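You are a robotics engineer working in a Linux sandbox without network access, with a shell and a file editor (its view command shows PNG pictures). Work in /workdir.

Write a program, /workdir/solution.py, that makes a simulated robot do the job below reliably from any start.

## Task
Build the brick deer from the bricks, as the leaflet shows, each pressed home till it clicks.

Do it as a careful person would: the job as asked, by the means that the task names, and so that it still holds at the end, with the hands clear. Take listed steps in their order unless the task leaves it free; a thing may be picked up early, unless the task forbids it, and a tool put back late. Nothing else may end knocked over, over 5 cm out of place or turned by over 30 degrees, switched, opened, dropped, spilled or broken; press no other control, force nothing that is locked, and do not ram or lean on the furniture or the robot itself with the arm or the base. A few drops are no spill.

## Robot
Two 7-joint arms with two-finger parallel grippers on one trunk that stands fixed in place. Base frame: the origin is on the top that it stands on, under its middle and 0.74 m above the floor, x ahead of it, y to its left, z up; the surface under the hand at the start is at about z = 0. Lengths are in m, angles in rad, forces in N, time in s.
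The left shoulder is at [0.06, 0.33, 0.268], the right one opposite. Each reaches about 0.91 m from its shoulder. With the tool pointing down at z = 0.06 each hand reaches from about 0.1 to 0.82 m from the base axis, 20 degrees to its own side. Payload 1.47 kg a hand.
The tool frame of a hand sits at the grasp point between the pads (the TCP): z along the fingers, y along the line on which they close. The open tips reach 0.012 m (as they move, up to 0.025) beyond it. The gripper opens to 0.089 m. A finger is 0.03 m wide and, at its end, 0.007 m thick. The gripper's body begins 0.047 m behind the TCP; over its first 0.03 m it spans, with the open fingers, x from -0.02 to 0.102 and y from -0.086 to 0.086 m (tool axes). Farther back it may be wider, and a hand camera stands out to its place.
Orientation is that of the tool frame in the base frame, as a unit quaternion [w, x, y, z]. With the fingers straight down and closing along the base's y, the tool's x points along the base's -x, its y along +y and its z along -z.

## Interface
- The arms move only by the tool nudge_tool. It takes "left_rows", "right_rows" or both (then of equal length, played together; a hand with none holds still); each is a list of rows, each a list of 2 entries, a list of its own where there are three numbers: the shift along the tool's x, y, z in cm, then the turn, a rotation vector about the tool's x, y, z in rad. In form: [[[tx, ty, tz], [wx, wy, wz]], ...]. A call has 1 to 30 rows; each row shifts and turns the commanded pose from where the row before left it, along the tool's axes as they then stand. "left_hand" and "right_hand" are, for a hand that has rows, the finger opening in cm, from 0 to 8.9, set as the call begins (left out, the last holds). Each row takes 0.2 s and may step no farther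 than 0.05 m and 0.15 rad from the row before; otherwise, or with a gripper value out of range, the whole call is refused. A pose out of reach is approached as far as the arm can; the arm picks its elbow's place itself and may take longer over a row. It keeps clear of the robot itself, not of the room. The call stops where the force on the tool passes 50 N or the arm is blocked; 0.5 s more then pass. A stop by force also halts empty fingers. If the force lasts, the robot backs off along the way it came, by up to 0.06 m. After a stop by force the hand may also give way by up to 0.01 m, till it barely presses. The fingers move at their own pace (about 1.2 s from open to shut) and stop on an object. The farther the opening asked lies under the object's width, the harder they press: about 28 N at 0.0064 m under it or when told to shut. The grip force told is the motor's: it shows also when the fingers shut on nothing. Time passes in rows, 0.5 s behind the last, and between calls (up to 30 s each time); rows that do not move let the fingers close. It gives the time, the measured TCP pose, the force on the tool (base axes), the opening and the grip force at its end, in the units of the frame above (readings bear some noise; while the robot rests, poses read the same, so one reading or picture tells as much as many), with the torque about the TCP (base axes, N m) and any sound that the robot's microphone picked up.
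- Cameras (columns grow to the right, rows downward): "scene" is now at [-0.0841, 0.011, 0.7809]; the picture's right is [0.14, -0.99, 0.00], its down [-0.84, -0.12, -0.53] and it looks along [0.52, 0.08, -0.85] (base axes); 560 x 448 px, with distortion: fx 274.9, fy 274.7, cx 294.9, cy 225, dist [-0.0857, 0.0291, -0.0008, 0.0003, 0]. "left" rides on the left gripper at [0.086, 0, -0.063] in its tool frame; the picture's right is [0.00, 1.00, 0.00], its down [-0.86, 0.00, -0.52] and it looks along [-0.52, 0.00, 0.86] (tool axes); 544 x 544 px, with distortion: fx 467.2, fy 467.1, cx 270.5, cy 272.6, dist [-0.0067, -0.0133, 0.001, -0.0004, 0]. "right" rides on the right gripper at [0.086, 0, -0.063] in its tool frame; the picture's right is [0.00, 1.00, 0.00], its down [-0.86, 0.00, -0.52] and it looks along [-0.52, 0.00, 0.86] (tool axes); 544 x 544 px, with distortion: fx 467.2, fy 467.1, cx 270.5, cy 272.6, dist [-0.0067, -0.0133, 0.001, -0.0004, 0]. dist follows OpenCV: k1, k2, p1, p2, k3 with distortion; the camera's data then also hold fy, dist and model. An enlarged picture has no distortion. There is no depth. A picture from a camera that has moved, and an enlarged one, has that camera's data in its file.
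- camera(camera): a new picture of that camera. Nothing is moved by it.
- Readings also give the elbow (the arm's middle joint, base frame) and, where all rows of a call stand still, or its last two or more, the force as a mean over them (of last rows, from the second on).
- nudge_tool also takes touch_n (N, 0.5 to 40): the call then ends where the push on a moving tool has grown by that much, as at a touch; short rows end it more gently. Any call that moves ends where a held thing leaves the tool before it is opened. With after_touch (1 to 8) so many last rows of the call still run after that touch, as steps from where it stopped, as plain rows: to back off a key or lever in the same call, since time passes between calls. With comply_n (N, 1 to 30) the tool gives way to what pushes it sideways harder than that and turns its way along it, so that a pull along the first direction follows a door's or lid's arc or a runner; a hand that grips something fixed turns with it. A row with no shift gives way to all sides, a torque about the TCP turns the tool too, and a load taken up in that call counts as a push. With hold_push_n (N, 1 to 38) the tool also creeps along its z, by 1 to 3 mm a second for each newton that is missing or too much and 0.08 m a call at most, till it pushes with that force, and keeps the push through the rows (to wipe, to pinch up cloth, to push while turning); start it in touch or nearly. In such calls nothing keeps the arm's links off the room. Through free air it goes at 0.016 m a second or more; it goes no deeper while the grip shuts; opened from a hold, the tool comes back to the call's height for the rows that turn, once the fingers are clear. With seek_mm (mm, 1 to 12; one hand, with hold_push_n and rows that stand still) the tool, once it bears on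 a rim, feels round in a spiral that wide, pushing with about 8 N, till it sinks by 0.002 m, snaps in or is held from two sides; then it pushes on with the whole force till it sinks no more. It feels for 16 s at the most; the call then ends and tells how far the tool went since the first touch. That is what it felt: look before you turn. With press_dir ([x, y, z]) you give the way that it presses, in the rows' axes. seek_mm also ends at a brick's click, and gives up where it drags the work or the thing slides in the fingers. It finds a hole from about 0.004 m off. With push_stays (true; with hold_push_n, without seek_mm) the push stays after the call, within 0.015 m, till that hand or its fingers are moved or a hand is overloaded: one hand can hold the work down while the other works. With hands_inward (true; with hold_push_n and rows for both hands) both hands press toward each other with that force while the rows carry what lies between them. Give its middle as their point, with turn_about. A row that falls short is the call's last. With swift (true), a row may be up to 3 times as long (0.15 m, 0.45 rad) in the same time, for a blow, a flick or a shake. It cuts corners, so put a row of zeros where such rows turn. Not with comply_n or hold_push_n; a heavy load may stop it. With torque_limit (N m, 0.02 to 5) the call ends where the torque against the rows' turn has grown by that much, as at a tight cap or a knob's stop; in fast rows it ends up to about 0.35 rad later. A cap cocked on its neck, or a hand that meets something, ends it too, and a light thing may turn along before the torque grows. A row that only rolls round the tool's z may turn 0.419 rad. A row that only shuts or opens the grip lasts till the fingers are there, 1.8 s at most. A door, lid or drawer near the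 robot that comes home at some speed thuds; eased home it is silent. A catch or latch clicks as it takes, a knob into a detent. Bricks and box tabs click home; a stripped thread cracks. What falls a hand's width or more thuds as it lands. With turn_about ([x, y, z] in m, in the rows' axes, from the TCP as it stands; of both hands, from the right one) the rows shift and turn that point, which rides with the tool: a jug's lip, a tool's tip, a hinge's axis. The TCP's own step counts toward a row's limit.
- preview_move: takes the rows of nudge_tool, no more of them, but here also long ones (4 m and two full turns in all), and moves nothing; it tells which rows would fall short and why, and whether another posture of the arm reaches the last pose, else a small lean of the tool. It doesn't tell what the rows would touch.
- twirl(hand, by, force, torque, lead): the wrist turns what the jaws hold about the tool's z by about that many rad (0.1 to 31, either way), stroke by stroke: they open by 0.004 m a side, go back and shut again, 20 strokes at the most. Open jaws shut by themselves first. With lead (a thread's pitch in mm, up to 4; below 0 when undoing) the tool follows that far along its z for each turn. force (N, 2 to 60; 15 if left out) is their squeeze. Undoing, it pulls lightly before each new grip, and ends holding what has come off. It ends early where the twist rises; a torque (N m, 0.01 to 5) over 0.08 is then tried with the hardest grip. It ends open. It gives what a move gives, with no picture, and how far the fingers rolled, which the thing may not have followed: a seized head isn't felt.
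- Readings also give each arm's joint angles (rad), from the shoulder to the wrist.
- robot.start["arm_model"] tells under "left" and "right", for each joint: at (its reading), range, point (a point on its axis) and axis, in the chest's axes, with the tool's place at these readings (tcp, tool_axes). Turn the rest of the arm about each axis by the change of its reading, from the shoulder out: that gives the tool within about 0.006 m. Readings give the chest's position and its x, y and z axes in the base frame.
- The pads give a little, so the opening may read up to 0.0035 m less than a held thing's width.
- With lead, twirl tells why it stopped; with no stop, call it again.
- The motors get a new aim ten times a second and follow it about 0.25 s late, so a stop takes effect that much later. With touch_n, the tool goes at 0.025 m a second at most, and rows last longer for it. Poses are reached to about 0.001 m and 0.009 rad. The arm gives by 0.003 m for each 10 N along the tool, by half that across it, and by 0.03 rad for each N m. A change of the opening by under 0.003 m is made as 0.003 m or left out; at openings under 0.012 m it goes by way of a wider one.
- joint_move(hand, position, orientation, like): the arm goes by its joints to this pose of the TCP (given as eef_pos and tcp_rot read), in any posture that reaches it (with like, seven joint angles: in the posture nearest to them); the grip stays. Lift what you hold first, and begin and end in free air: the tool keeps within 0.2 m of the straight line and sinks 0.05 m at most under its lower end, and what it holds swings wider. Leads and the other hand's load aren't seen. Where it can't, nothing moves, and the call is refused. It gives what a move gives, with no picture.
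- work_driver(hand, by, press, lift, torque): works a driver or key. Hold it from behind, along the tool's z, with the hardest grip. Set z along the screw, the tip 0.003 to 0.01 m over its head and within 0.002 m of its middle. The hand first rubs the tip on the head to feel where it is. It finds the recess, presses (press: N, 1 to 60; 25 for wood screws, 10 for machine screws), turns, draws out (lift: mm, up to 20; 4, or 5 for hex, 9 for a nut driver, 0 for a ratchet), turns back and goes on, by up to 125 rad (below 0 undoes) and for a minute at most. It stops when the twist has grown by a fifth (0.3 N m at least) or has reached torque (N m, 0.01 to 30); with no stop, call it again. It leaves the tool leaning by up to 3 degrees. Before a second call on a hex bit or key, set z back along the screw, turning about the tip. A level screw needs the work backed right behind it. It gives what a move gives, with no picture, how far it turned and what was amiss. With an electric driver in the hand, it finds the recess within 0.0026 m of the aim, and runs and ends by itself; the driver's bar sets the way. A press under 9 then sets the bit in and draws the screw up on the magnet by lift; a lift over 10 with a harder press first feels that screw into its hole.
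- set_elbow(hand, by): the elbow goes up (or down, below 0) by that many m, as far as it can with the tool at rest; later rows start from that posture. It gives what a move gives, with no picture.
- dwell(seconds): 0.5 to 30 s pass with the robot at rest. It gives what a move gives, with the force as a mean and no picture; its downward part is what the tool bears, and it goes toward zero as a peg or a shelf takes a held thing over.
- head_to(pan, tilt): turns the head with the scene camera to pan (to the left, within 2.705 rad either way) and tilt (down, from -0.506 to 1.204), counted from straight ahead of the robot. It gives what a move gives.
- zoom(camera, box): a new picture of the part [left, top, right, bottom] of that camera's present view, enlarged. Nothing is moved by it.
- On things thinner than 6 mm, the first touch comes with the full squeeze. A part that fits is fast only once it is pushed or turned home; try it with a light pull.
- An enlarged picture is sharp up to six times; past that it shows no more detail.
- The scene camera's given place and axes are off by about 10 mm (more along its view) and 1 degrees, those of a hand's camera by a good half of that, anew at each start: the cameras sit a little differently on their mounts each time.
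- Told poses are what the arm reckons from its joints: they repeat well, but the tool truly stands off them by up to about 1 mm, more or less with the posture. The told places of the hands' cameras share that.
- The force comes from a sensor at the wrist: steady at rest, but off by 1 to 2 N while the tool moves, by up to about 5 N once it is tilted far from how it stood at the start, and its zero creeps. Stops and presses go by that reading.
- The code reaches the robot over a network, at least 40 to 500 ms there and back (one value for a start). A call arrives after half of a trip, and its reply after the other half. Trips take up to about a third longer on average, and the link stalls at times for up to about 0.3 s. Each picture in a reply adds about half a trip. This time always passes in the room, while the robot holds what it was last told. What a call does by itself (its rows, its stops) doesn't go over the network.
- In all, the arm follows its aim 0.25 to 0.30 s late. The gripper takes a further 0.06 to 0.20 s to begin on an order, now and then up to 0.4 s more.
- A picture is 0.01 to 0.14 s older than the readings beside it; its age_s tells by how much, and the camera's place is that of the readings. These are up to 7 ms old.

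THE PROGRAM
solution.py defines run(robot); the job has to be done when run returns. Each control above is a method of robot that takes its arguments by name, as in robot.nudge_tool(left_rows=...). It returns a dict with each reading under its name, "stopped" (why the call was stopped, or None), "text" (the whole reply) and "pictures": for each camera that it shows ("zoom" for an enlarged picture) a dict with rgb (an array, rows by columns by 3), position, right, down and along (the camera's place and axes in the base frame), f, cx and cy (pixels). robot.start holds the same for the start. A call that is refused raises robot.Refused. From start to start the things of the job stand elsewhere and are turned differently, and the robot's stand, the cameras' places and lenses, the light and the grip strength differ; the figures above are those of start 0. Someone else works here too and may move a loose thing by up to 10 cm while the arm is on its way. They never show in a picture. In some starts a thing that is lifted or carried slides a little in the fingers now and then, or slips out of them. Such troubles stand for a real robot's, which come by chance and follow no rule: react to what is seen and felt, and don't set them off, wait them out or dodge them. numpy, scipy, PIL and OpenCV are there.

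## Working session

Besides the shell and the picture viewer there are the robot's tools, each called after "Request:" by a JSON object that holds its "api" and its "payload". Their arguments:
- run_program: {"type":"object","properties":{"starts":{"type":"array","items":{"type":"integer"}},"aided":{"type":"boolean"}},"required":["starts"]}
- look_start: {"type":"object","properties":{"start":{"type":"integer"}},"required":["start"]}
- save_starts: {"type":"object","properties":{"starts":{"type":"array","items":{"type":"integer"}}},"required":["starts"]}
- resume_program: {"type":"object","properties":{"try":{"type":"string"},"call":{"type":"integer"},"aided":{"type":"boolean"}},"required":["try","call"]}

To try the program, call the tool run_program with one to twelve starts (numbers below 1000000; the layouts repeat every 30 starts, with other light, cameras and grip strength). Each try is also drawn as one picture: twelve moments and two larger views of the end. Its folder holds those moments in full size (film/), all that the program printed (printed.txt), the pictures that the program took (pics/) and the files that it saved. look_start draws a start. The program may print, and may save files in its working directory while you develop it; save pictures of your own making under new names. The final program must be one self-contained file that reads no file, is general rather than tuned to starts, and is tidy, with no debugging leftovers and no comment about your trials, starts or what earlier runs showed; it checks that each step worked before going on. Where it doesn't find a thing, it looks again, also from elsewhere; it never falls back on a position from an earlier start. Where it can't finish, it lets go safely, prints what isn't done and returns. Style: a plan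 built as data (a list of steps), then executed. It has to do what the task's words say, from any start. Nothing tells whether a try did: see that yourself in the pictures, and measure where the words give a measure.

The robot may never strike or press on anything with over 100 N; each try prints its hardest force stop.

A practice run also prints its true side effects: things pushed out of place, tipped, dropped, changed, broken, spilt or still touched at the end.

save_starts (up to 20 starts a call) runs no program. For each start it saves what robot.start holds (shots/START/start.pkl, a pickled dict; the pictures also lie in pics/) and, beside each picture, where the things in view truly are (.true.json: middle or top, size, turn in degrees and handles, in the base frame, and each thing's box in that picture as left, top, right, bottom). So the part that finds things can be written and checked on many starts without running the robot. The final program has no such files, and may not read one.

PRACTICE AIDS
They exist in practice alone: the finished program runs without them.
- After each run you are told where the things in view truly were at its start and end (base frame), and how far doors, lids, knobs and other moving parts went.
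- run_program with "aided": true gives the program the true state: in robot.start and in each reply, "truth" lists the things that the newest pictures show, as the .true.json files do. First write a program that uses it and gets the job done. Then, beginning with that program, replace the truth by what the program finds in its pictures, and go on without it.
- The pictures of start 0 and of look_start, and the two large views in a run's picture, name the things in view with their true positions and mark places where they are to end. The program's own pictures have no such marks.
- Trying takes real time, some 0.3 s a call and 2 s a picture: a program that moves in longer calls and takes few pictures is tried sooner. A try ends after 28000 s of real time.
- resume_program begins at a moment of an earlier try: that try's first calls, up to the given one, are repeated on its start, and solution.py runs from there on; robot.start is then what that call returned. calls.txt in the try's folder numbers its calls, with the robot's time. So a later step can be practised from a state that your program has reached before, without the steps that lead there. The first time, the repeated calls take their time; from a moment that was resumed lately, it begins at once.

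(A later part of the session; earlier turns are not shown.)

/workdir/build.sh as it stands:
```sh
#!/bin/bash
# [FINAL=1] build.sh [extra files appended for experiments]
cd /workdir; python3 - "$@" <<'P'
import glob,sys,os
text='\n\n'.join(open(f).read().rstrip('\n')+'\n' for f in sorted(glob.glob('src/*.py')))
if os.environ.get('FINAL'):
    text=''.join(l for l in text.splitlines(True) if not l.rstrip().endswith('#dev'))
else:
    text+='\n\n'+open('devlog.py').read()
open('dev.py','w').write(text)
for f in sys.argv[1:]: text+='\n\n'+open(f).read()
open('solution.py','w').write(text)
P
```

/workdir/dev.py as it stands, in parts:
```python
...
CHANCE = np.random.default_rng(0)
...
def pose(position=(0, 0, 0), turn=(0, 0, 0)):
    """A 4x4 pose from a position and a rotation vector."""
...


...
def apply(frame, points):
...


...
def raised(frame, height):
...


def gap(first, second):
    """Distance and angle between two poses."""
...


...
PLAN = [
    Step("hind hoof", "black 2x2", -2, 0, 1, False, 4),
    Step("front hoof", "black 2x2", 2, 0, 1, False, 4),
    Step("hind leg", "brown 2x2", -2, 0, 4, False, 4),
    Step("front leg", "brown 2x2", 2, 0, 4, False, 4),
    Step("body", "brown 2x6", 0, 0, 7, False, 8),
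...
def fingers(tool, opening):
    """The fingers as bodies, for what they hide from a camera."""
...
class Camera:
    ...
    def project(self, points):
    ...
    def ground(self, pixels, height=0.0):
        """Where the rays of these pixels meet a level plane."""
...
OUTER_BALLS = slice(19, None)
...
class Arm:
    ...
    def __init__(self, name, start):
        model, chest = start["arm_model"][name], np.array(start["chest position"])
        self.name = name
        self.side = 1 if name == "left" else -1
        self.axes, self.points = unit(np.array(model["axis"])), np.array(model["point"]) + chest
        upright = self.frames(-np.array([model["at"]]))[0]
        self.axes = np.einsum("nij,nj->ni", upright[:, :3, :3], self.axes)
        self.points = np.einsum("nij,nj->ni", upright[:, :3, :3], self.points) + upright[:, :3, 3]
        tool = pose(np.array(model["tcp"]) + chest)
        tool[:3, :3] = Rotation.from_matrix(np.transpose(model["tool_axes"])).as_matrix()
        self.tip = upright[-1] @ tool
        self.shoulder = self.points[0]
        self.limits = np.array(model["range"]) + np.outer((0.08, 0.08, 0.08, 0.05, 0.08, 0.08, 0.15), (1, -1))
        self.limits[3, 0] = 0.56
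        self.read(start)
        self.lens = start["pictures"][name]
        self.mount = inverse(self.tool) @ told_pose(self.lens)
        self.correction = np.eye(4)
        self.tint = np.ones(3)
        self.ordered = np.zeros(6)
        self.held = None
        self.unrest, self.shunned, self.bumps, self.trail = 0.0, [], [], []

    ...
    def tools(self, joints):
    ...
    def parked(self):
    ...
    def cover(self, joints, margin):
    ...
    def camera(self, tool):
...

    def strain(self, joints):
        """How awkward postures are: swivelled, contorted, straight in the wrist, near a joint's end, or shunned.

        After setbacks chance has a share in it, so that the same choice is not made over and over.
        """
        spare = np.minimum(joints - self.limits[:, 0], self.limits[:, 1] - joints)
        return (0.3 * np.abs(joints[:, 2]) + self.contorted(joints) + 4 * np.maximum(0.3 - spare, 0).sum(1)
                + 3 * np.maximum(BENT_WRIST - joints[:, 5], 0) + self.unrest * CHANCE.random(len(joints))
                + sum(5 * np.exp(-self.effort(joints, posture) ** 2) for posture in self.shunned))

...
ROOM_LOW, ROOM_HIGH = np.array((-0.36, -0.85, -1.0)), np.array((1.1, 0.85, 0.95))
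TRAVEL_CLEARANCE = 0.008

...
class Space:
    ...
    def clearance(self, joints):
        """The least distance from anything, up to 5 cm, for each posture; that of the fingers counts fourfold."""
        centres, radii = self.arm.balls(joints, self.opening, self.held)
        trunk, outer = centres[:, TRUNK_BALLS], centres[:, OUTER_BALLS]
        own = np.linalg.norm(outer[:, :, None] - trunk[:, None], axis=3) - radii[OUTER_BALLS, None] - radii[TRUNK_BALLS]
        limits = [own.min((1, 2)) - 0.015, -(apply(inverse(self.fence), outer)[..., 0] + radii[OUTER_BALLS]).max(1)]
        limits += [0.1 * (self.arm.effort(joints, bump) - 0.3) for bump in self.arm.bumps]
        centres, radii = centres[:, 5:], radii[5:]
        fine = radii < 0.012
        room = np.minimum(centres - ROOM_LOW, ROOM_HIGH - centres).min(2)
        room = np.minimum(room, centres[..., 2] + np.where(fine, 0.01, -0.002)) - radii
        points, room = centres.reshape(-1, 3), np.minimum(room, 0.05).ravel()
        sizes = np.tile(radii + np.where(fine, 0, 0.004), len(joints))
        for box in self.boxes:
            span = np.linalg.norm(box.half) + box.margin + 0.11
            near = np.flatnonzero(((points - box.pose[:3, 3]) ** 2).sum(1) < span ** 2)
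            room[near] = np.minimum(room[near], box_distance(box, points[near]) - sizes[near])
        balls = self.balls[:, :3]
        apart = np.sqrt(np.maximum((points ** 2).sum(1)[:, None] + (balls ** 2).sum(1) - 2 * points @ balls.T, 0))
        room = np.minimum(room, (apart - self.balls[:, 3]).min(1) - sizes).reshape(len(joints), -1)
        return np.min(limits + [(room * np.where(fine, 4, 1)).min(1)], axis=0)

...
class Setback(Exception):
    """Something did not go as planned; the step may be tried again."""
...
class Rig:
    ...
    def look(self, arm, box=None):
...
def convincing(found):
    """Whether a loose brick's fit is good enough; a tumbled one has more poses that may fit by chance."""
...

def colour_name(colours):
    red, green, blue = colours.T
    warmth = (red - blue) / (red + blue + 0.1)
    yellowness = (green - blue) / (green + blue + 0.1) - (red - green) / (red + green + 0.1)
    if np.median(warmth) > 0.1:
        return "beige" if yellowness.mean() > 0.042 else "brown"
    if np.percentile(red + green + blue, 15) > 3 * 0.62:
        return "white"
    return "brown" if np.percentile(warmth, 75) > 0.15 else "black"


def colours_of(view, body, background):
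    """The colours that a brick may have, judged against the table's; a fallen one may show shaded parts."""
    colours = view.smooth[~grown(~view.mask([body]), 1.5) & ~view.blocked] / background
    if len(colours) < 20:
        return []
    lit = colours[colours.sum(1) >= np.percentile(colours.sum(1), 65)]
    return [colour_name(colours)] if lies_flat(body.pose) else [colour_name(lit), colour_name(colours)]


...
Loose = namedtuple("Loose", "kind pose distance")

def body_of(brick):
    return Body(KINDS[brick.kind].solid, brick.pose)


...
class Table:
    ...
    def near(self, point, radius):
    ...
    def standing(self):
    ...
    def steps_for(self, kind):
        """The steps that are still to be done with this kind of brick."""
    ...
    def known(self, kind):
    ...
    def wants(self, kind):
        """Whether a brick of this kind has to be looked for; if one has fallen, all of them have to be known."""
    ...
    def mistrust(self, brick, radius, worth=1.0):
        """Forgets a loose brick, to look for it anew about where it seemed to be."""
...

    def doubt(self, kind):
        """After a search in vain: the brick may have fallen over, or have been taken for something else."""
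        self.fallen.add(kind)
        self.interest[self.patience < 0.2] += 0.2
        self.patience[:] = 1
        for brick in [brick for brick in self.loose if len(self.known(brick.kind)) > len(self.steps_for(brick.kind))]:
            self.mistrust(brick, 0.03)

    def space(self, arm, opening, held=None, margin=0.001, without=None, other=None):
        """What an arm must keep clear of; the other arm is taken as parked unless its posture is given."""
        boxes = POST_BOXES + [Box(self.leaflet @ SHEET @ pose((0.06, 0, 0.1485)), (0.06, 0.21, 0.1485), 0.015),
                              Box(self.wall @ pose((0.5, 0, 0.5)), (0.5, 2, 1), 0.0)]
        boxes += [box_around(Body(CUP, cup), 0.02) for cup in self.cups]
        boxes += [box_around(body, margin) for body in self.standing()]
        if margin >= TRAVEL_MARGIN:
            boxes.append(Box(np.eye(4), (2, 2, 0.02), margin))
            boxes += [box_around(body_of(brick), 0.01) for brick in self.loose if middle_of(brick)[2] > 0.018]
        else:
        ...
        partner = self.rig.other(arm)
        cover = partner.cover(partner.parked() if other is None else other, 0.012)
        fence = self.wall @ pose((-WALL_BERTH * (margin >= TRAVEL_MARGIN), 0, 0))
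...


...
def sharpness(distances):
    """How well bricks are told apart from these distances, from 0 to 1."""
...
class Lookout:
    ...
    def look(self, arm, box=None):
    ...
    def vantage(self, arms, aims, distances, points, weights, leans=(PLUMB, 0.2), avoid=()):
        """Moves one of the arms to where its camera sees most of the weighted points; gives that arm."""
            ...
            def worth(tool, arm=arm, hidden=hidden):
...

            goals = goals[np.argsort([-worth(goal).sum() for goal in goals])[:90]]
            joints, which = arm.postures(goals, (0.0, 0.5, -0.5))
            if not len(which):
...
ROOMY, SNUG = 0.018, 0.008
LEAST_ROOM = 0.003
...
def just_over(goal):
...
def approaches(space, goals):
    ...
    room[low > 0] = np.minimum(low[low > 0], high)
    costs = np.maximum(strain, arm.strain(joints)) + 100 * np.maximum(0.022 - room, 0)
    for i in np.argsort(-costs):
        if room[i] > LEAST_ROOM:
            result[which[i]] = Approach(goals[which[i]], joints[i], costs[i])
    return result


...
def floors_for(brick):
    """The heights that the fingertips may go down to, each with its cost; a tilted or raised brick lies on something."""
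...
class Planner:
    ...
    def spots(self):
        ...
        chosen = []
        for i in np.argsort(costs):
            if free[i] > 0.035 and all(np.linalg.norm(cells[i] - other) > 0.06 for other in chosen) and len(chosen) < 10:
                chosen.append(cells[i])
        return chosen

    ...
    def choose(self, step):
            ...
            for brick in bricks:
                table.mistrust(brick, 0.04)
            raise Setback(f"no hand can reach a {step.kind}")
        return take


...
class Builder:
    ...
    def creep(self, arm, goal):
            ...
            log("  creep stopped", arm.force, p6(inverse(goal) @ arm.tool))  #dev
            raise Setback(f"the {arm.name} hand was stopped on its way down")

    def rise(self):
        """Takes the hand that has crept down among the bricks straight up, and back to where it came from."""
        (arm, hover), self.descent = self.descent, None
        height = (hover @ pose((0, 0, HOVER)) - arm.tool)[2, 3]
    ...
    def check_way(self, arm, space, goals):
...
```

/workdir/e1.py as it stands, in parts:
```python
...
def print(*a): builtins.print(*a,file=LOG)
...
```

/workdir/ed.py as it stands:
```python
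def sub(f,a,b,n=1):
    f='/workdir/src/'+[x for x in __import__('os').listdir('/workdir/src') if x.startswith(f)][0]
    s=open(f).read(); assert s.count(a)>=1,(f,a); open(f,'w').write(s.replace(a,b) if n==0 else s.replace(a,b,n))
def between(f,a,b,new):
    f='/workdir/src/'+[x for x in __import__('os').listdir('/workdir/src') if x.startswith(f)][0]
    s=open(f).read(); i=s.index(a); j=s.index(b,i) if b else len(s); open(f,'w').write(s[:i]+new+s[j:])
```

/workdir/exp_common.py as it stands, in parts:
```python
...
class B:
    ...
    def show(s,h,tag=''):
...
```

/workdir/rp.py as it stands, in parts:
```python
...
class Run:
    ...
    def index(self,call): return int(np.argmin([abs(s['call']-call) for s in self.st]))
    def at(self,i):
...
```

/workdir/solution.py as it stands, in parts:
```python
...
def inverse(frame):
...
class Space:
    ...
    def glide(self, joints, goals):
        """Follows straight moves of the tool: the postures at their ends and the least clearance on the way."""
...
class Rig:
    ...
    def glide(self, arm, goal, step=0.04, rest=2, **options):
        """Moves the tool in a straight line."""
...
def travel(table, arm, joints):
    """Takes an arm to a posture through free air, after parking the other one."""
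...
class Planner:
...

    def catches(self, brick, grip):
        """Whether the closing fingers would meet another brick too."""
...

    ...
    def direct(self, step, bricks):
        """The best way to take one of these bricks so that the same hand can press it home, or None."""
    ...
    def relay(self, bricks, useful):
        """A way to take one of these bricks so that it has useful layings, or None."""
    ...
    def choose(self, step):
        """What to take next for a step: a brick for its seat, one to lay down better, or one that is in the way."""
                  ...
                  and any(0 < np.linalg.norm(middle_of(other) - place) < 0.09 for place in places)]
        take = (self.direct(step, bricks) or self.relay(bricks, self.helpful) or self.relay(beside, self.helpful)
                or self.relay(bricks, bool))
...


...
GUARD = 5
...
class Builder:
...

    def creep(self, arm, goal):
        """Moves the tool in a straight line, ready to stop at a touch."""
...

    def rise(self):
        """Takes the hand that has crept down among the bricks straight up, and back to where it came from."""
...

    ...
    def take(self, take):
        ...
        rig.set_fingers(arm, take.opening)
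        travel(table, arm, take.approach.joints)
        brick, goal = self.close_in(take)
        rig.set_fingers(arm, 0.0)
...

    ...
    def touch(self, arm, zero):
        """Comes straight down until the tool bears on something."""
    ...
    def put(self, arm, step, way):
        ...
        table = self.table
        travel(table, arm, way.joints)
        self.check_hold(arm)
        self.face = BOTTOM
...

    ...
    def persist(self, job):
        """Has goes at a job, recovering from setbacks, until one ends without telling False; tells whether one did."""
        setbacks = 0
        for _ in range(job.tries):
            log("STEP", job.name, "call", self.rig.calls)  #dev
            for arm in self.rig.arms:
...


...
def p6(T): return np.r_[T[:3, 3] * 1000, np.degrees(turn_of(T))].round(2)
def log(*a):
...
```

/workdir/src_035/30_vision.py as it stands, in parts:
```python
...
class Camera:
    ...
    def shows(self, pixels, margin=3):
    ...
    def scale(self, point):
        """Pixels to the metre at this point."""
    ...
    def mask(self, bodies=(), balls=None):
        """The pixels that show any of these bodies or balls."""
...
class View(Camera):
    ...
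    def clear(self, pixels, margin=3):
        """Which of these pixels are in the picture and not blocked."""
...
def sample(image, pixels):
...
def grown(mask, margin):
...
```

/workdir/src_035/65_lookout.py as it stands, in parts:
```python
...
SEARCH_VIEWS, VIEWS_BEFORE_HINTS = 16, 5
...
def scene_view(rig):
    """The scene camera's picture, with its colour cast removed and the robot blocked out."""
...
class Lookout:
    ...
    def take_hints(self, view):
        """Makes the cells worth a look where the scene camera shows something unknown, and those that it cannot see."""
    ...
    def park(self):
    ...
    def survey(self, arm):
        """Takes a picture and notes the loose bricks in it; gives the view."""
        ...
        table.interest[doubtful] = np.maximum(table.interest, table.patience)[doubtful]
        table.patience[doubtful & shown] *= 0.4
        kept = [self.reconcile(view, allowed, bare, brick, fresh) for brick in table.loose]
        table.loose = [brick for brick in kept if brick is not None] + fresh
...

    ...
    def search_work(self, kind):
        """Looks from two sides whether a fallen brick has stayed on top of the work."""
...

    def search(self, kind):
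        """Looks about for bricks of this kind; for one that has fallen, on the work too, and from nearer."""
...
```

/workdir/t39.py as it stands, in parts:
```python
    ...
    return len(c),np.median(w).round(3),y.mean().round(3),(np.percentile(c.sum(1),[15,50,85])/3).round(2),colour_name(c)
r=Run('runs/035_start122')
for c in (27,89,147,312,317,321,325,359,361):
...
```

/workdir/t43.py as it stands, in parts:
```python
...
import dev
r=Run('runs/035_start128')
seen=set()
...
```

View /tmp/a.png

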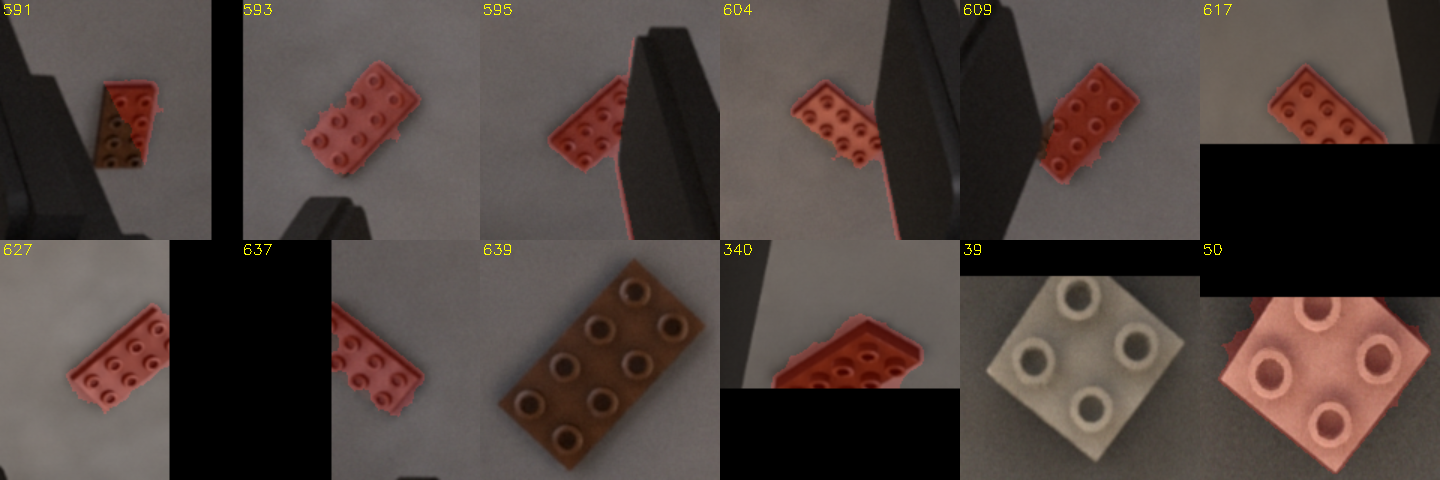

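```bash
cd /workdir && cat > /tmp/ed1.py <<'E'
import sys; sys.path.insert(0,'/workdir')
from ed import *
between('55','def colour_name(colours):','def colours_of','''def colour_name(colours):
    red, green, blue = colours.T
    warmth, warmer = np.percentile((red - blue) / (red + blue + 0.1), (50, 75))
    yellowness = np.mean((green - blue) / (green + blue + 0.1) - (red - green) / (red + green + 0.1))
    if warmth > 0.12 and yellowness > 0.015 + 0.12 * warmth:
        return "beige"
    if warmth > 0.12 or warmer - 3 * yellowness > 0.15:
        return "brown"
    return "white" if np.percentile(colours.mean(1), (15, 85)).mean() > 0.7 else "black"


''')
between('60','    def doubt(self, kind):','    def space(','''    def recount(self):
        """Mistrusts the bricks of which more are known than the plan has; one was taken for something else."""
        for brick in [brick for brick in self.loose if len(self.known(brick.kind)) > len(self.steps_for(brick.kind))]:
            self.mistrust(brick, 0.03, 2)

    def doubt(self, kind):
        """After a search in vain: the brick may have fallen over, and all that was puzzling is worth a new look."""
        self.fallen.add(kind)
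        self.interest[self.patience < 0.2] += 0.2
        self.patience[:] = 1

''')
sub('60','partner.cover(partner.parked() if other is None else other, 0.012)','partner.cover(partner.parked() if other is None else other, BODY_BERTH)')
sub('40','TRAVEL_CLEARANCE = 0.008','TRAVEL_CLEARANCE, BODY_BERTH = 0.008, 0.028')
sub('40','own.min((1, 2)) - 0.015,','own.min((1, 2)) - BODY_BERTH,')
sub('40','self.unrest, self.shunned, self.bumps, self.trail = 0.0, [], [], []','self.unrest, self.shunned, self.bumps, self.barred, self.trail = 0.0, [], [], [], []')
# vantage: feasibility first
sub('65','''            goals = goals[np.argsort([-worth(goal).sum() for goal in goals])[:90]]
''','''            goals = goals[np.argsort([-worth(goal).sum() for goal in goals])]
''')
E
python3 /tmp/ed1.py && ./build.sh && python3 t41.py | tail -5; cat > t45.py <<'E'
from rp import *
import dev
r=Run('runs/035_start122')
for c in (298,349,360):
    rig,t,lo,b,arm,view=r.at(r.index(c)); got=[]
    dev.travel=lambda table,arm,j: got.append((arm.name,arm.camera(arm.tools(j[None])[0])))
    for k in range(4):
        t0=time.time(); aims=t.cells[CHANCE.choice(len(t.cells),10,p=t.interest/t.interest.sum())]
        try: lo.vantage(rig.arms,aims,(0.25,0.42),t.cells+(0,0,.011),t.interest); print(c,got[-1][0],got[-1][1].ground(got[-1][1].centre).round(2),round(time.time()-t0,2))
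        except Setback as e: print(c,e,round(time.time()-t0,2))
E
python3 t45.py
```

```text
   2 [0.155 0.176 0.071 0.494 0.707 1.106 0.363 0.498 0.849]
   50 [0.212 0.233 0.093 0.768 1.13  1.34  0.564 0.861 1.046]
   98 [0.256 0.285 0.106 1.139 1.339 1.509 0.846 1.026 1.249]
   100 [0.32  0.333 0.114 1.249 1.448 1.676 0.95  1.114 1.444]
runs/029_start100 285 beige 1x4 plate brown [0.21 0.24 0.03 0.36 0.62 0.92 0.26 0.48 0.75] 0.54
298 right [0.13 0.21 0.  ] 0.73
298 right [0.12 0.19 0.  ] 0.8
298 right [0.18 0.19 0.  ] 1.04
298 right [0.2  0.19 0.  ] 1.09
349 left [0.77 0.29 0.  ] 1.0
349 right [ 0.71 -0.35  0.  ] 0.47
349 right [ 0.77 -0.3   0.  ] 0.46
349 there is no place to look from 0.32
360 left [0.63 0.27 0.  ] 1.13
360 there is no place to look from 0.27
360 there is no place to look from 0.41
360 right [0.4  0.05 0.  ] 0.7
```

```bash
cd /workdir && cat > /tmp/ed2.py <<'E'
import sys; sys.path.insert(0,'/workdir')
from ed import *
between('65','    def search(self, kind):',None,'''    def aims(self):
        """Cells to aim a camera at, most of them by their worth; this fades, as some cannot be seen from anywhere."""
        table = self.table
        chosen = table.cells[CHANCE.choice(len(table.cells), 10, p=table.interest / table.interest.sum())]
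        table.interest[np.any([table.near(cell, 0.03) for cell in chosen], axis=0)] *= 0.8
        return np.vstack([chosen, CHANCE.choice(table.cells, 4)])

    def search(self, kind):
        """Looks about for bricks of this kind; for one that has fallen, on the work too, and from nearer."""
        table = self.table
        fallen, tools = kind in table.fallen, []
        for count in range(SEARCH_VIEWS):
            if table.wants(kind) and fallen and table.built and count == (0 if table.over_work else SEARCH_VIEWS // 2):
                table.over_work = False
                self.search_work(kind)
            if not table.wants(kind):
                return
            if count == VIEWS_BEFORE_HINTS:
                self.park()
                self.take_hints(scene_view(self.rig))
            if count % VIEWS_BEFORE_HINTS == 0:
                table.recount()
            distances = (0.23,) if fallen and count % 2 == 0 else (0.25, 0.42)
            tops = table.cells + (0, 0, 0.011)
            arm = self.vantage(self.rig.arms, self.aims(), distances, tops, table.interest, avoid=tools[3:][-3:])
            tools.append(arm.tool)
            self.survey(arm)
        if not table.known(kind):
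            table.doubt(kind)
            raise Setback(f"no {kind} is to be found")
''')
sub('65','''        table.patience[doubtful & shown] *= 0.4
''','''        room = 0.05 * view.scale(view.ground(view.centre))
        uncut = view.shows(pixels, room) & (sample(np.float32(grown(view.mask(fingers(arm.tool, arm.opening)), room)), pixels) < 0.5)
        table.patience *= np.where(doubtful & shown, np.where(uncut, 0.4, 0.8), 1)
''')
# arrival check
sub('80','''            raise Setback(f"the {arm.name} hand was stopped on its way down")
''','''            raise Setback(f"the {arm.name} hand was stopped on its way down")
        if gap(arm.tool, goal)[0] > 0.006:
            arm.barred.append(goal)
            raise Setback(f"the {arm.name} hand cannot get down to its goal")
''')
sub('70','''    costs = np.maximum(strain, arm.strain(joints)) + 100 * np.maximum(0.022 - room, 0)
    for i in np.argsort(-costs):
        if room[i] > LEAST_ROOM:
''','''    costs = np.maximum(strain, arm.strain(joints)) + 100 * np.maximum(0.022 - room, 0)
    for i in np.argsort(-costs):
        if room[i] > LEAST_ROOM and not arm.is_barred(goals[which[i]]):
''')
sub('40','''    def strain(self, joints):''','''    def is_barred(self, tool):
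        """Whether the robot has fallen short of a pose like this one."""
        return any(np.less(gap(tool, other), (0.035, 0.2)).all() for other in self.barred)

    def strain(self, joints):''')
sub('70','''                table.mistrust(brick, 0.04)
''','''                table.mistrust(brick, 0.04)
            for arm in self.rig.arms:
                arm.barred.clear()
''')
E
python3 /tmp/ed2.py && ./build.sh && grep -n "def survey" -A32 src/65_lookout.py; grep -n "def shows" -A6 src/30_vision.py; grep -n "^def grown" -A8 src/*.py; grep -n "^def sample" -A8 src/*.py; cat t33.py
```

```text
260:    def survey(self, arm):
261-        """Takes a picture and notes the loose bricks in it; gives the view."""
262-        table = self.table
263-        view = self.look(arm)
264-        misfit = self.green_misfit(view, table.base)
265-        if misfit > 4:
266-            log("  green misfit", misfit)  #dev
267-            raise BaseMoved("the base plate is not where it was")
268-        bare = self.bare_top(view)
269-        found, left = find_bricks(view, table, bare, off_green(view, table) & bool(table.fallen))
270-        allowed = self.open_top(view) & ~view.mask(table.standing()[1:])
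271-        fresh = [Loose(kind, seen.pose, np.linalg.norm(seen.pose[:3, 3] - view.eye)) for kind, seen in found]
272-        for blob in left:
273-            view.puzzling[blob[:, 1], blob[:, 0]] = True
274-        pixels = view.project(table.cells)
275-        distances = np.linalg.norm(table.cells - view.eye, axis=1)
276-        shown = sample(np.float32(~grown(~allowed, 4)), pixels) > 0.5
277-        doubtful = sample(np.float32(grown(view.puzzling, 8)), pixels) > 0.5
278-        table.interest *= 1 - sharpness(distances) * np.where(shown, 1, 0.15 * view.shows(pixels))
279-        table.interest[doubtful] = np.maximum(table.interest, table.patience)[doubtful]
280-        room = 0.05 * view.scale(view.ground(view.centre))
281-        uncut = view.shows(pixels, room) & (sample(np.float32(grown(view.mask(fingers(arm.tool, arm.opening)), room)), pixels) < 0.5)
282-        table.patience *= np.where(doubtful & shown, np.where(uncut, 0.4, 0.8), 1)
283-        kept = [self.reconcile(view, allowed, bare, brick, fresh) for brick in table.loose]
284-        table.loose = [brick for brick in kept if brick is not None] + fresh
285-        log("  survey", arm.name, len(found), len(left), "known", len(table.loose), "green", round(misfit, 1))  #dev
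286-        return view
287-
288-    def reconcile(self, view, allowed, bare, brick, fresh):
289-        """What is to be kept of a known brick after a new view; removes poorer sightings of it from fresh."""
290-        middle = middle_of(brick)
291-        distance = np.linalg.norm(middle - view.eye)
292-        poorer = distance > max(0.3, 1.3 * brick.distance)
39:    def shows(self, pixels, margin=3):
40-        return ((pixels >= margin) & (pixels <= self.shape - 1 - margin)).all(-1)
41-
42-    def scale(self, point):
43-        """Pixels to the metre at this point."""
44-        return self.f / np.maximum((point - self.eye) @ self.pose[:3, 2], 0.02)
45-
src/30_vision.py:118:def grown(mask, margin):
src/30_vision.py-119-    size = 2 * int(round(margin)) + 1
src/30_vision.py-120-    return cv2.dilate(mask.astype(np.uint8), cv2.getStructuringElement(cv2.MORPH_ELLIPSE, (size, size))) > 0
src/30_vision.py-121-
src/30_vision.py-122-
src/30_vision.py-123-def blobs(mask, least):
src/30_vision.py-124-    """The pixel lists of a mask's connected parts, largest first."""
src/30_vision.py-125-    _, labels, facts, _ = cv2.connectedComponentsWithStats(mask.astype(np.uint8))
src/30_vision.py-126-    order = [i for i in np.argsort(-facts[:, cv2.CC_STAT_AREA]) if i and facts[i, cv2.CC_STAT_AREA] >= least]
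src/30_vision.py:110:def sample(image, pixels):
src/30_vision.py-111-    listed = pixels.reshape(-1, 2).astype(np.float32)
src/30_vision.py-112-    padded = np.zeros((len(listed) // 1024 + 1, 1024, 2), np.float32)
src/30_vision.py-113-    padded.reshape(-1, 2)[:len(listed)] = listed
src/30_vision.py-114-    values = cv2.remap(image, padded, None, cv2.INTER_LINEAR)
src/30_vision.py-115-    return values.reshape(-1, *image.shape[2:])[:len(listed)].reshape(pixels.shape[:-1] + image.shape[2:])
src/30_vision.py-116-
src/30_vision.py-117-
src/30_vision.py-118-def grown(mask, margin):
from t6 import *
from multiprocessing import Pool
def job(s):
    rig,t,pl=world(s); t.base=t.base@flat(0,0,np.pi*(s//2%2)); line=''; t0=time.time(); n=len(t.loose); t.interest[:]=0.03
    for st in PLAN:
        if not t.known(st.kind): line+='?'
        for i in range(4*bool(t.known(st.kind))):
            try: tk=pl.choose(st)
            except Setback as e: line+='X'; break
            t.forget(tk.brick)
            if tk.grip.face is None: line+=tk.arm.name[0]; break
            held=Body(KINDS[tk.brick.kind].solid,inverse(tk.grip.tool)); L=pl.layings(tk.arm,tk.brick.kind,held,tk.grip.face)
            way,b=pl.helpful(L) or L[0]; t.loose.append(b); line+=f'({laying_lean(tk.approach.goal,BOTTOM)[0]:.1f}{"" if tk.brick.kind==st.kind else "!"})'
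        t.built.append(Body(KINDS[st.kind].solid,seat_of(st)))
    ok=[any(approaches(t.space(a,f.opening),[t.base@downward(np.add((f.x*PITCH,f.y*PITCH,f.level*PLATE),(0,0,STUD_HEIGHT+finger_reach(f.opening)+.006)),y) for y in VIEW_YAWS[::4 if f.opening else 2]])[k] for a in rig.arms for k in range(2 if f.opening else 4)) for f in FIRMINGS]
    return f'{s} {n} {line} {ok} {time.time()-t0:.0f}'
if __name__=='__main__':
    for l in Pool(2).imap(job,range(30)): print(l,flush=True)
```

```bash
cd /workdir && cat > /tmp/ed3.py <<'E'
import sys; sys.path.insert(0,'/workdir')
from ed import *
between('65','        pixels = view.project(table.cells)\n        distances','        kept = [','''        self.tick_off(view, arm, allowed)
''')
sub('65','''    def reconcile(self''','''    def tick_off(self, view, arm, allowed):
        """Lowers the worth of the cells that a view shows; puzzling ones keep some, the more if they are cut off."""
        table = self.table
        pixels = view.project(table.cells)
        distances = np.linalg.norm(table.cells - view.eye, axis=1)
        shown = sample(np.float32(~grown(~allowed, 4)), pixels) > 0.5
        doubtful = sample(np.float32(grown(view.puzzling, 8)), pixels) > 0.5
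        table.interest *= 1 - sharpness(distances) * np.where(shown, 1, 0.15 * view.shows(pixels))
        table.interest[doubtful] = np.maximum(table.interest, table.patience)[doubtful]
        window = np.pad(~view.mask(fingers(arm.tool, arm.opening)), 1)
        room = sample(cv2.distanceTransform(np.uint8(window), cv2.DIST_L2, 3), pixels + 1) / view.scale(table.cells)
        table.patience *= np.where(doubtful & shown, np.where(room > 0.05, 0.4, 0.8), 1)

    def reconcile(self''')
E
python3 /tmp/ed3.py && ./build.sh && export OMP_NUM_THREADS=1 OPENBLAS_NUM_THREADS=1 && time python3 t33.py
```

```text
0 14 rrrrllr(-0.4)l(0.2)rlr(0.2)lll [True, True] 14
1 14 l(0.2)ll(0.2)llll(0.8)l(-0.0)lllll(-0.0)l [True, True] 17
2 14 l(0.2)rlrlrrrlrrrl(-0.4)r [True, True] 10
3 14 l(0.2)lrlrllrrrr(0.5)lrl [True, True] 10
4 14 rrlrl(-0.4)rl(0.2)rlrr(0.2)rrr [True, True] 12
5 14 rrrr(0.5)rlrllrr(-0.6)rrl [True, True] 12
6 14 rlrlrrr(-0.4)rr(-0.4)rlrrr [True, True] 10
7 14 r(1.2)rlrlrl(-0.6)r(-0.4)lrrlll [True, True] 12
8 13 r?lrl(-0.6)rl(-0.4)rlll(-0.4)rrl [True, True] 11
9 14 lllrr(-0.2)llrl(1.0)lrrrr [True, True] 8
10 14 rllllr(-0.6)r(0.2)rr(0.2)rrrl(-0.6)r [True, True] 18
11 14 l(-0.4)llllrl(-0.4)l(-0.2)lllrrr [True, True] 14
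12 14 l(-0.4)llllr(0.8)lrrlrrrr [True, True] 10
13 14 r(0.5)rrrl(1.0)r(0.5)rrrllrll [True, True] 13
14 14 l(0.8)rllllllllllll [True, True] 6
15 14 r(-0.2)rllrrl(-0.6)rlrlrll [True, True] 9
16 14 lllrrllrl(-0.2)llrlr [True, True] 9
17 14 rllrl(-0.4)llr(0.2)l(-0.2)llrr(1.0)r [True, True] 16
18 14 rlrr(0.2)rllllrl(-0.2)lll [True, True] 10
19 14 lllllll(-0.2)llllll(-0.4)l [True, True] 10
20 14 rrlrrll(-0.4)rrllrrr [True, True] 8
21 14 rrr(-0.6)lrr(0.2)r(-0.6)rrll(-0.6)lrl [True, True] 13
22 14 lllllllllrlrll [True, True] 4
23 14 rrrr(0.2)r(-0.6)rrrrrlrll [True, True] 11
24 14 rrllr(-0.4)lrl(0.2)rrrrrl [True, True] 12
25 14 lllrrlrrlllrll [True, True] 6
26 14 lrrrlrrlr(0.2)rlll(-0.6)l [True, True] 13
27 14 lllrlrrl(-0.2)llrrlr [True, True] 10
28 14 r(0.8)rrl(-0.4)r(1.0)r(0.5)rrrlllll [True, True] 18
29 14 rlllrl(0.2)r(0.5)rrlrrr(0.8)r [True, True] 16
real	2m52.160s
user	5m37.505s
sys	0m0.987s
```

```bash
cd /workdir && cat > /tmp/ed4.py <<'E'
import sys; sys.path.insert(0,'/workdir')
from ed import *
between('80','    def creep(self, arm, goal):','    def rise(self)','''    def go_over(self, arm, way):
        arm.tried.append(way.goal)
        travel(self.table, arm, way.joints)

    def creep(self, arm, goal):
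        """Moves the tool in a straight line, ready to stop at a touch."""
        self.descent = self.descent or (arm, arm.tool)
        if self.rig.glide(arm, goal, step=0.02, touch_n=GUARD)["stopped"] or gap(arm.tool, goal)[0] > 0.006:
            log("  creep stopped", arm.force, p6(inverse(goal) @ arm.tool))  #dev
            raise Setback(f"the {arm.name} hand was stopped on its way down")

''')
sub('80','        travel(table, arm, take.approach.joints)\n','        self.go_over(arm, take.approach)\n')
sub('80','        travel(table, arm, way.joints)\n','        self.go_over(arm, way)\n',0)
sub('80','''        setbacks = 0
        for _ in range(job.tries):''','''        setbacks = 0
        self.planner.forget_tries()
        for _ in range(job.tries):''')
between('40','    def is_barred(self, tool):','    def strain(','''    def given_up(self, goal):
        """Whether this goal for the tool has been tried often enough in the present step."""
        return sum(np.less(gap(goal, other), (0.015, 0.2)).all() for other in self.tried) >= 3

''')
sub('40','self.barred, self.trail','self.tried, self.trail')
sub('70','not arm.is_barred(goals[which[i]])','not arm.given_up(goals[which[i]])')
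between('70','        take = (self.direct(step, bricks) or',None,'''        take = self.direct(step, bricks) or self.relay(bricks, self.helpful) or self.relay(beside, self.helpful)
        if take is None and any(arm.tried for arm in self.rig.arms):
            self.forget_tries()
            return self.choose(step)
        take = take or self.relay(bricks, bool)
        if take is None:
            for brick in bricks:
                table.mistrust(brick, 0.04)
            raise Setback(f"no hand can reach a {step.kind}")
        return take
''')
sub('70','''    def catches(self, brick, grip):''','''    def forget_tries(self):
        for arm in self.rig.arms:
            arm.tried.clear()

    def catches(self, brick, grip):''')
E
python3 /tmp/ed4.py && ./build.sh && grep -n "travel(" src/*.py | cut -c1-120; FINAL=1 ./build.sh; python3 unused.py solution.py; awk 'length>124{print FILENAME": "FNR": "length}' solution.py; awk '{if(length>120)n++}END{print n}' solution.py
```

```text
src/65_lookout.py:9:def travel(table, arm, joints):
src/65_lookout.py:112:                travel(self.table, arm, joints)
src/65_lookout.py:176:                travel(self.table, arm, arm.parked())
src/80_builder.py:100:        travel(self.table, arm, way.joints)
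arg to_right brick
def run
lines 2497 long [(552, 128)]
solution.py: 552: 128
solution.py: 736: 125
15
```

```bash
cd /workdir && grep -nH '.\{121,\}' src/*.py | grep -v '#dev$' | cut -c1-200
```

```text
src/40_arms.py:32:        balls += [(0, side * 0.016, -0.105, 0.038), (0.003, side * 0.034, -0.072, 0.026), (-0.045, side * 0.008, -0.093, 0.013),
src/40_arms.py:216:POLE = np.vstack([(0, 0, 0.075, 0.036), np.linspace((0, 0, 0.107, 0.03), (-0.165, 0, 0.7, 0.03), 24), (-0.13, 0, 0.8, 0.14)])
src/40_arms.py:236:        limits = [own.min((1, 2)) - BODY_BERTH, -(apply(inverse(self.fence), outer)[..., 0] + radii[OUTER_BALLS]).max(1)]
src/55_bricks.py:127:        fits = [(name, fit_lying(view, KINDS[name].solid, frame, NEAR_EDGE, table.standing())) for name, frame in guesses]
src/55_bricks.py:144:    """The likeliest poses, each with its floor, for a brick that lies on studs of the work that the view fails to show."""
src/55_bricks.py:193:    busy = binary_fill_holes(~grown(~grown(edges, 0.004 * scale), 0.004 * scale)) & (bare | grown(covering, 0.006 * scale))
src/55_bricks.py:212:        if may_be_longer or view.clear(np.argwhere(halo)[:, ::-1]).mean() < 0.98 or (whole & halo).sum() < 0.5 * halo.sum():
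src/65_lookout.py:245:        return Loose(brick.kind, found.pose, np.linalg.norm(found.pose[:3, 3] - view.eye)) if convincing(found) else None
src/70_moves.py:26:    """Where, from a tool's pose in the middle of a brick, the fingertips cover most of two opposite faces, and how much.
src/70_moves.py:111:    """The heights that the fingertips may go down to, each with its cost; a tilted or raised brick lies on something."""
src/70_moves.py:154:            options = [grip._replace(cost=grip.cost + extra) for face in faces(brick) for floor, extra in floors_for(brick)
src/70_moves.py:195:        costs = np.abs(reaches - 0.48).max(0) + 3 * np.maximum(0.08 - free, 0) + 2 * np.maximum(0.2 - beside, 0) + unsure
src/70_moves.py:198:            if free[i] > 0.035 and all(np.linalg.norm(cells[i] - other) > 0.06 for other in chosen) and len(chosen) < 10:
src/80_builder.py:132:        """Brings the open hand down round a loose brick, looking at it on the way; gives the brick and the tool's goal."""
src/80_builder.py:368:        self.check_way(arm, table.space(arm, arm.opening + ROOMY, arm.held), [just_over(way.goal), raised(way.goal, 0.003)])
```

```bash
cd /workdir && cat > /tmp/ed5.py <<'E'
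import sys; sys.path.insert(0,'/workdir')
from ed import *
sub('40','''(0.003, side * 0.034, -0.072, 0.026), (-0.045, side * 0.008, -0.093, 0.013),
                  (0, side * (0.034 + 0.72 * half), tip - 0.074, 0.022), (0, side * (half + 0.014), tip - 0.048, 0.016),
                  (0, side * (half + 0.008), tip - 0.03, 0.008), (0, side * (half + 0.007), tip - 0.019, 0.007)]''','''(0.003, side * 0.034, -0.072, 0.026),
                  (-0.045, side * 0.008, -0.093, 0.013), (0, side * (0.034 + 0.72 * half), tip - 0.074, 0.022),
                  (0, side * (half + 0.014), tip - 0.048, 0.016), (0, side * (half + 0.008), tip - 0.03, 0.008),
                  (0, side * (half + 0.007), tip - 0.019, 0.007)]''')
sub('40','''POLE = np.vstack([(0, 0, 0.075, 0.036), np.linspace((0, 0, 0.107, 0.03), (-0.165, 0, 0.7, 0.03), 24), (-0.13, 0, 0.8, 0.14)])''','''POLE = np.vstack([(0, 0, 0.075, 0.036), np.linspace((0, 0, 0.107, 0.03), (-0.165, 0, 0.7, 0.03), 24),
                  (-0.13, 0, 0.8, 0.14)])''')
sub('40','''        limits = [own.min((1, 2)) - BODY_BERTH, -(apply(inverse(self.fence), outer)[..., 0] + radii[OUTER_BALLS]).max(1)]
''','''        fenced = -apply(inverse(self.fence), outer)[..., 0] - radii[OUTER_BALLS]
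        limits = [own.min((1, 2)) - BODY_BERTH, fenced.min(1)]
''')
sub('55','''NEAR_EDGE, table.standing())) for name, frame in guesses]''','''NEAR_EDGE, table.standing()))
                for name, frame in guesses]''')
sub('55','''for a brick that lies on studs of the work that the view fails to show."""''','''for a brick that hides studs of the work from the view."""''')
sub('55','''    busy = binary_fill_holes(~grown(~grown(edges, 0.004 * scale), 0.004 * scale)) & (bare | grown(covering, 0.006 * scale))
''','''    busy = binary_fill_holes(~grown(~grown(edges, 0.004 * scale), 0.004 * scale))
    busy &= bare | grown(covering, 0.006 * scale)
''')
sub('55','''        if may_be_longer or view.clear(np.argwhere(halo)[:, ::-1]).mean() < 0.98 or (whole & halo).sum() < 0.5 * halo.sum():
''','''        covered = view.clear(np.argwhere(halo)[:, ::-1]).mean() < 0.98
        if may_be_longer or covered or (whole & halo).sum() < 0.5 * halo.sum():
''')
sub('65','''        return Loose(brick.kind, found.pose, np.linalg.norm(found.pose[:3, 3] - view.eye)) if convincing(found) else None
''','''        return sighted(view, brick.kind, found.pose) if convincing(found) else None
''')
sub('65','''[Loose(kind, seen.pose, np.linalg.norm(seen.pose[:3, 3] - view.eye)) for kind, seen in found]''','''[sighted(view, kind, seen.pose) for kind, seen in found]''')
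sub('60','''def body_of(brick):''','''def sighted(view, kind, frame):
    return Loose(kind, frame, np.linalg.norm(frame[:3, 3] - view.eye))


def body_of(brick):''')
sub('70','''    """Where, from a tool's pose in the middle of a brick, the fingertips cover most of two opposite faces, and how much.''','''    """Where, from a tool in a brick's middle, the fingertips cover most of two opposite faces, and how much.''')
sub('70','''The heights that the fingertips may go down to, each with its cost; a tilted or raised brick lies on something.''','''The heights that the fingertips may go down to, with their costs; a tilted or raised brick lies on something.''')
sub('70','''            options = [grip._replace(cost=grip.cost + extra) for face in faces(brick) for floor, extra in floors_for(brick)
''','''            options = [grip._replace(cost=grip.cost + extra)
                       for face in faces(brick) for floor, extra in floors_for(brick)
''')
sub('70','''        costs = np.abs(reaches - 0.48).max(0) + 3 * np.maximum(0.08 - free, 0) + 2 * np.maximum(0.2 - beside, 0) + unsure
''','''        crowded = 3 * np.maximum(0.08 - free, 0) + 2 * np.maximum(0.2 - beside, 0)
''')
sub('70','''        for i in np.argsort(costs):
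            if free[i] > 0.035 and all(np.linalg.norm(cells[i] - other) > 0.06 for other in chosen) and len(chosen) < 10:
''','''        for i in np.argsort(np.abs(reaches - 0.48).max(0) + crowded + unsure):
            if len(chosen) < 10 and free[i] > 0.035 and all(np.linalg.norm(cells[i] - spot) > 0.06 for spot in chosen):
''')
sub('80','''Brings the open hand down round a loose brick, looking at it on the way; gives the brick and the tool's goal.''','''Brings the open hand down round a loose brick, looking on the way; gives the brick and the tool's goal.''')
sub('80','''        self.check_way(arm, table.space(arm, arm.opening + ROOMY, arm.held), [just_over(way.goal), raised(way.goal, 0.003)])
''','''        space = table.space(arm, arm.opening + ROOMY, arm.held)
        self.check_way(arm, space, [just_over(way.goal), raised(way.goal, 0.003)])
''')
E
python3 /tmp/ed5.py; grep -nH '.\{121,\}' src/*.py | grep -v '#dev$' | cut -c1-200; ./build.sh; python3 t45.py | tail -4; cat > t46.py <<'E'
from rp import *
import dev
r=Run('runs/035_start122')
for c in (89,312,317):
    rig,t,lo,b,arm,view=r.at(r.index(c)); t.recount(); lo.survey(arm); print(c,[(k.kind,round(k.distance,2)) for k in t.loose], t.patience.min(), (t.patience==.8).sum(), (t.patience==.4).sum(), lo.aims().shape)
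r=Run('runs/035_start128'); rig,t,lo,b,arm,view=r.at(r.index(414))
tk=b.planner.choose(PLAN[7]); print(tk.arm.name,tk.grip.face,p6(tk.approach.goal),tk.approach.cost)
for i in range(5):
    tk.arm.tried+= [tk.approach.goal]*3; tk=b.planner.choose(PLAN[7]); print(tk.arm.name,tk.grip.face,p6(tk.approach.goal),tk.approach.cost)
E
python3 t46.py
```

```text
360 left [0.63 0.27 0.  ] 1.22
360 there is no place to look from 0.3
360 there is no place to look from 0.46
360 right [0.4  0.05 0.  ] 0.78
89 [('brown 2x2', np.float64(0.47)), ('brown 2x6', np.float64(0.41)), ('brown 2x2', np.float64(0.23)), ('white slope', np.float64(0.2)), ('brown 2x4 plate', np.float64(0.3)), ('beige 1x2', np.float64(0.45)), ('beige 1x4 plate', np.float64(0.44)), ('white 2x2', np.float64(0.29)), ('black 2x2', np.float64(0.2))] 0.8 22 0 (14, 3)
312 [('brown 2x4 plate', np.float64(0.26)), ('beige 1x2', np.float64(0.45)), ('beige 1x4 plate', np.float64(0.44)), ('beige 1x4 plate', np.float64(0.42)), ('beige 1x2', np.float64(0.46)), ('brown 2x2', np.float64(0.42)), ('white 2x2', np.float64(0.48)), ('brown 2x3', np.float64(0.48))] 0.8 1 0 (14, 3)
317 [('brown 2x4 plate', np.float64(0.26)), ('beige 1x4 plate', np.float64(0.42)), ('beige 1x2', np.float64(0.46)), ('brown 2x2', np.float64(0.42)), ('brown 2x3', np.float64(0.48)), ('beige 1x2', np.float64(0.51)), ('beige 1x4 plate', np.float64(0.44)), ('white 2x2', np.float64(0.48))] 0.4 4 1 (14, 3)
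right (0, 0, -1) [ 188.09  291.59   29.88 -158.29   59.21   32.09] 0.48051699915044693
right (0, 0, -1) [ 190.84  289.2    29.61  -48.54 -129.78  -19.11] 0.8461094063183288
right (0, 0, -1) [ 178.47  299.96   27.3   -43.57 -116.5   -23.8 ] 2.3405780627320127
left (0, 0, -1) [ 190.87  289.17   30.2  -153.11   57.27   43.2 ] 2.489012600583866
left (0, 0, -1) [189.75 305.36  30.2  147.26  67.09 -41.55] 4.122608491586138
left (0, 0, -1) [ 188.91  304.4    30.17   63.48 -139.34   16.21] 4.602489693150023
```

```bash
cd /workdir && ./build.sh && cp -r src src_037
```

```text
(no output)
```

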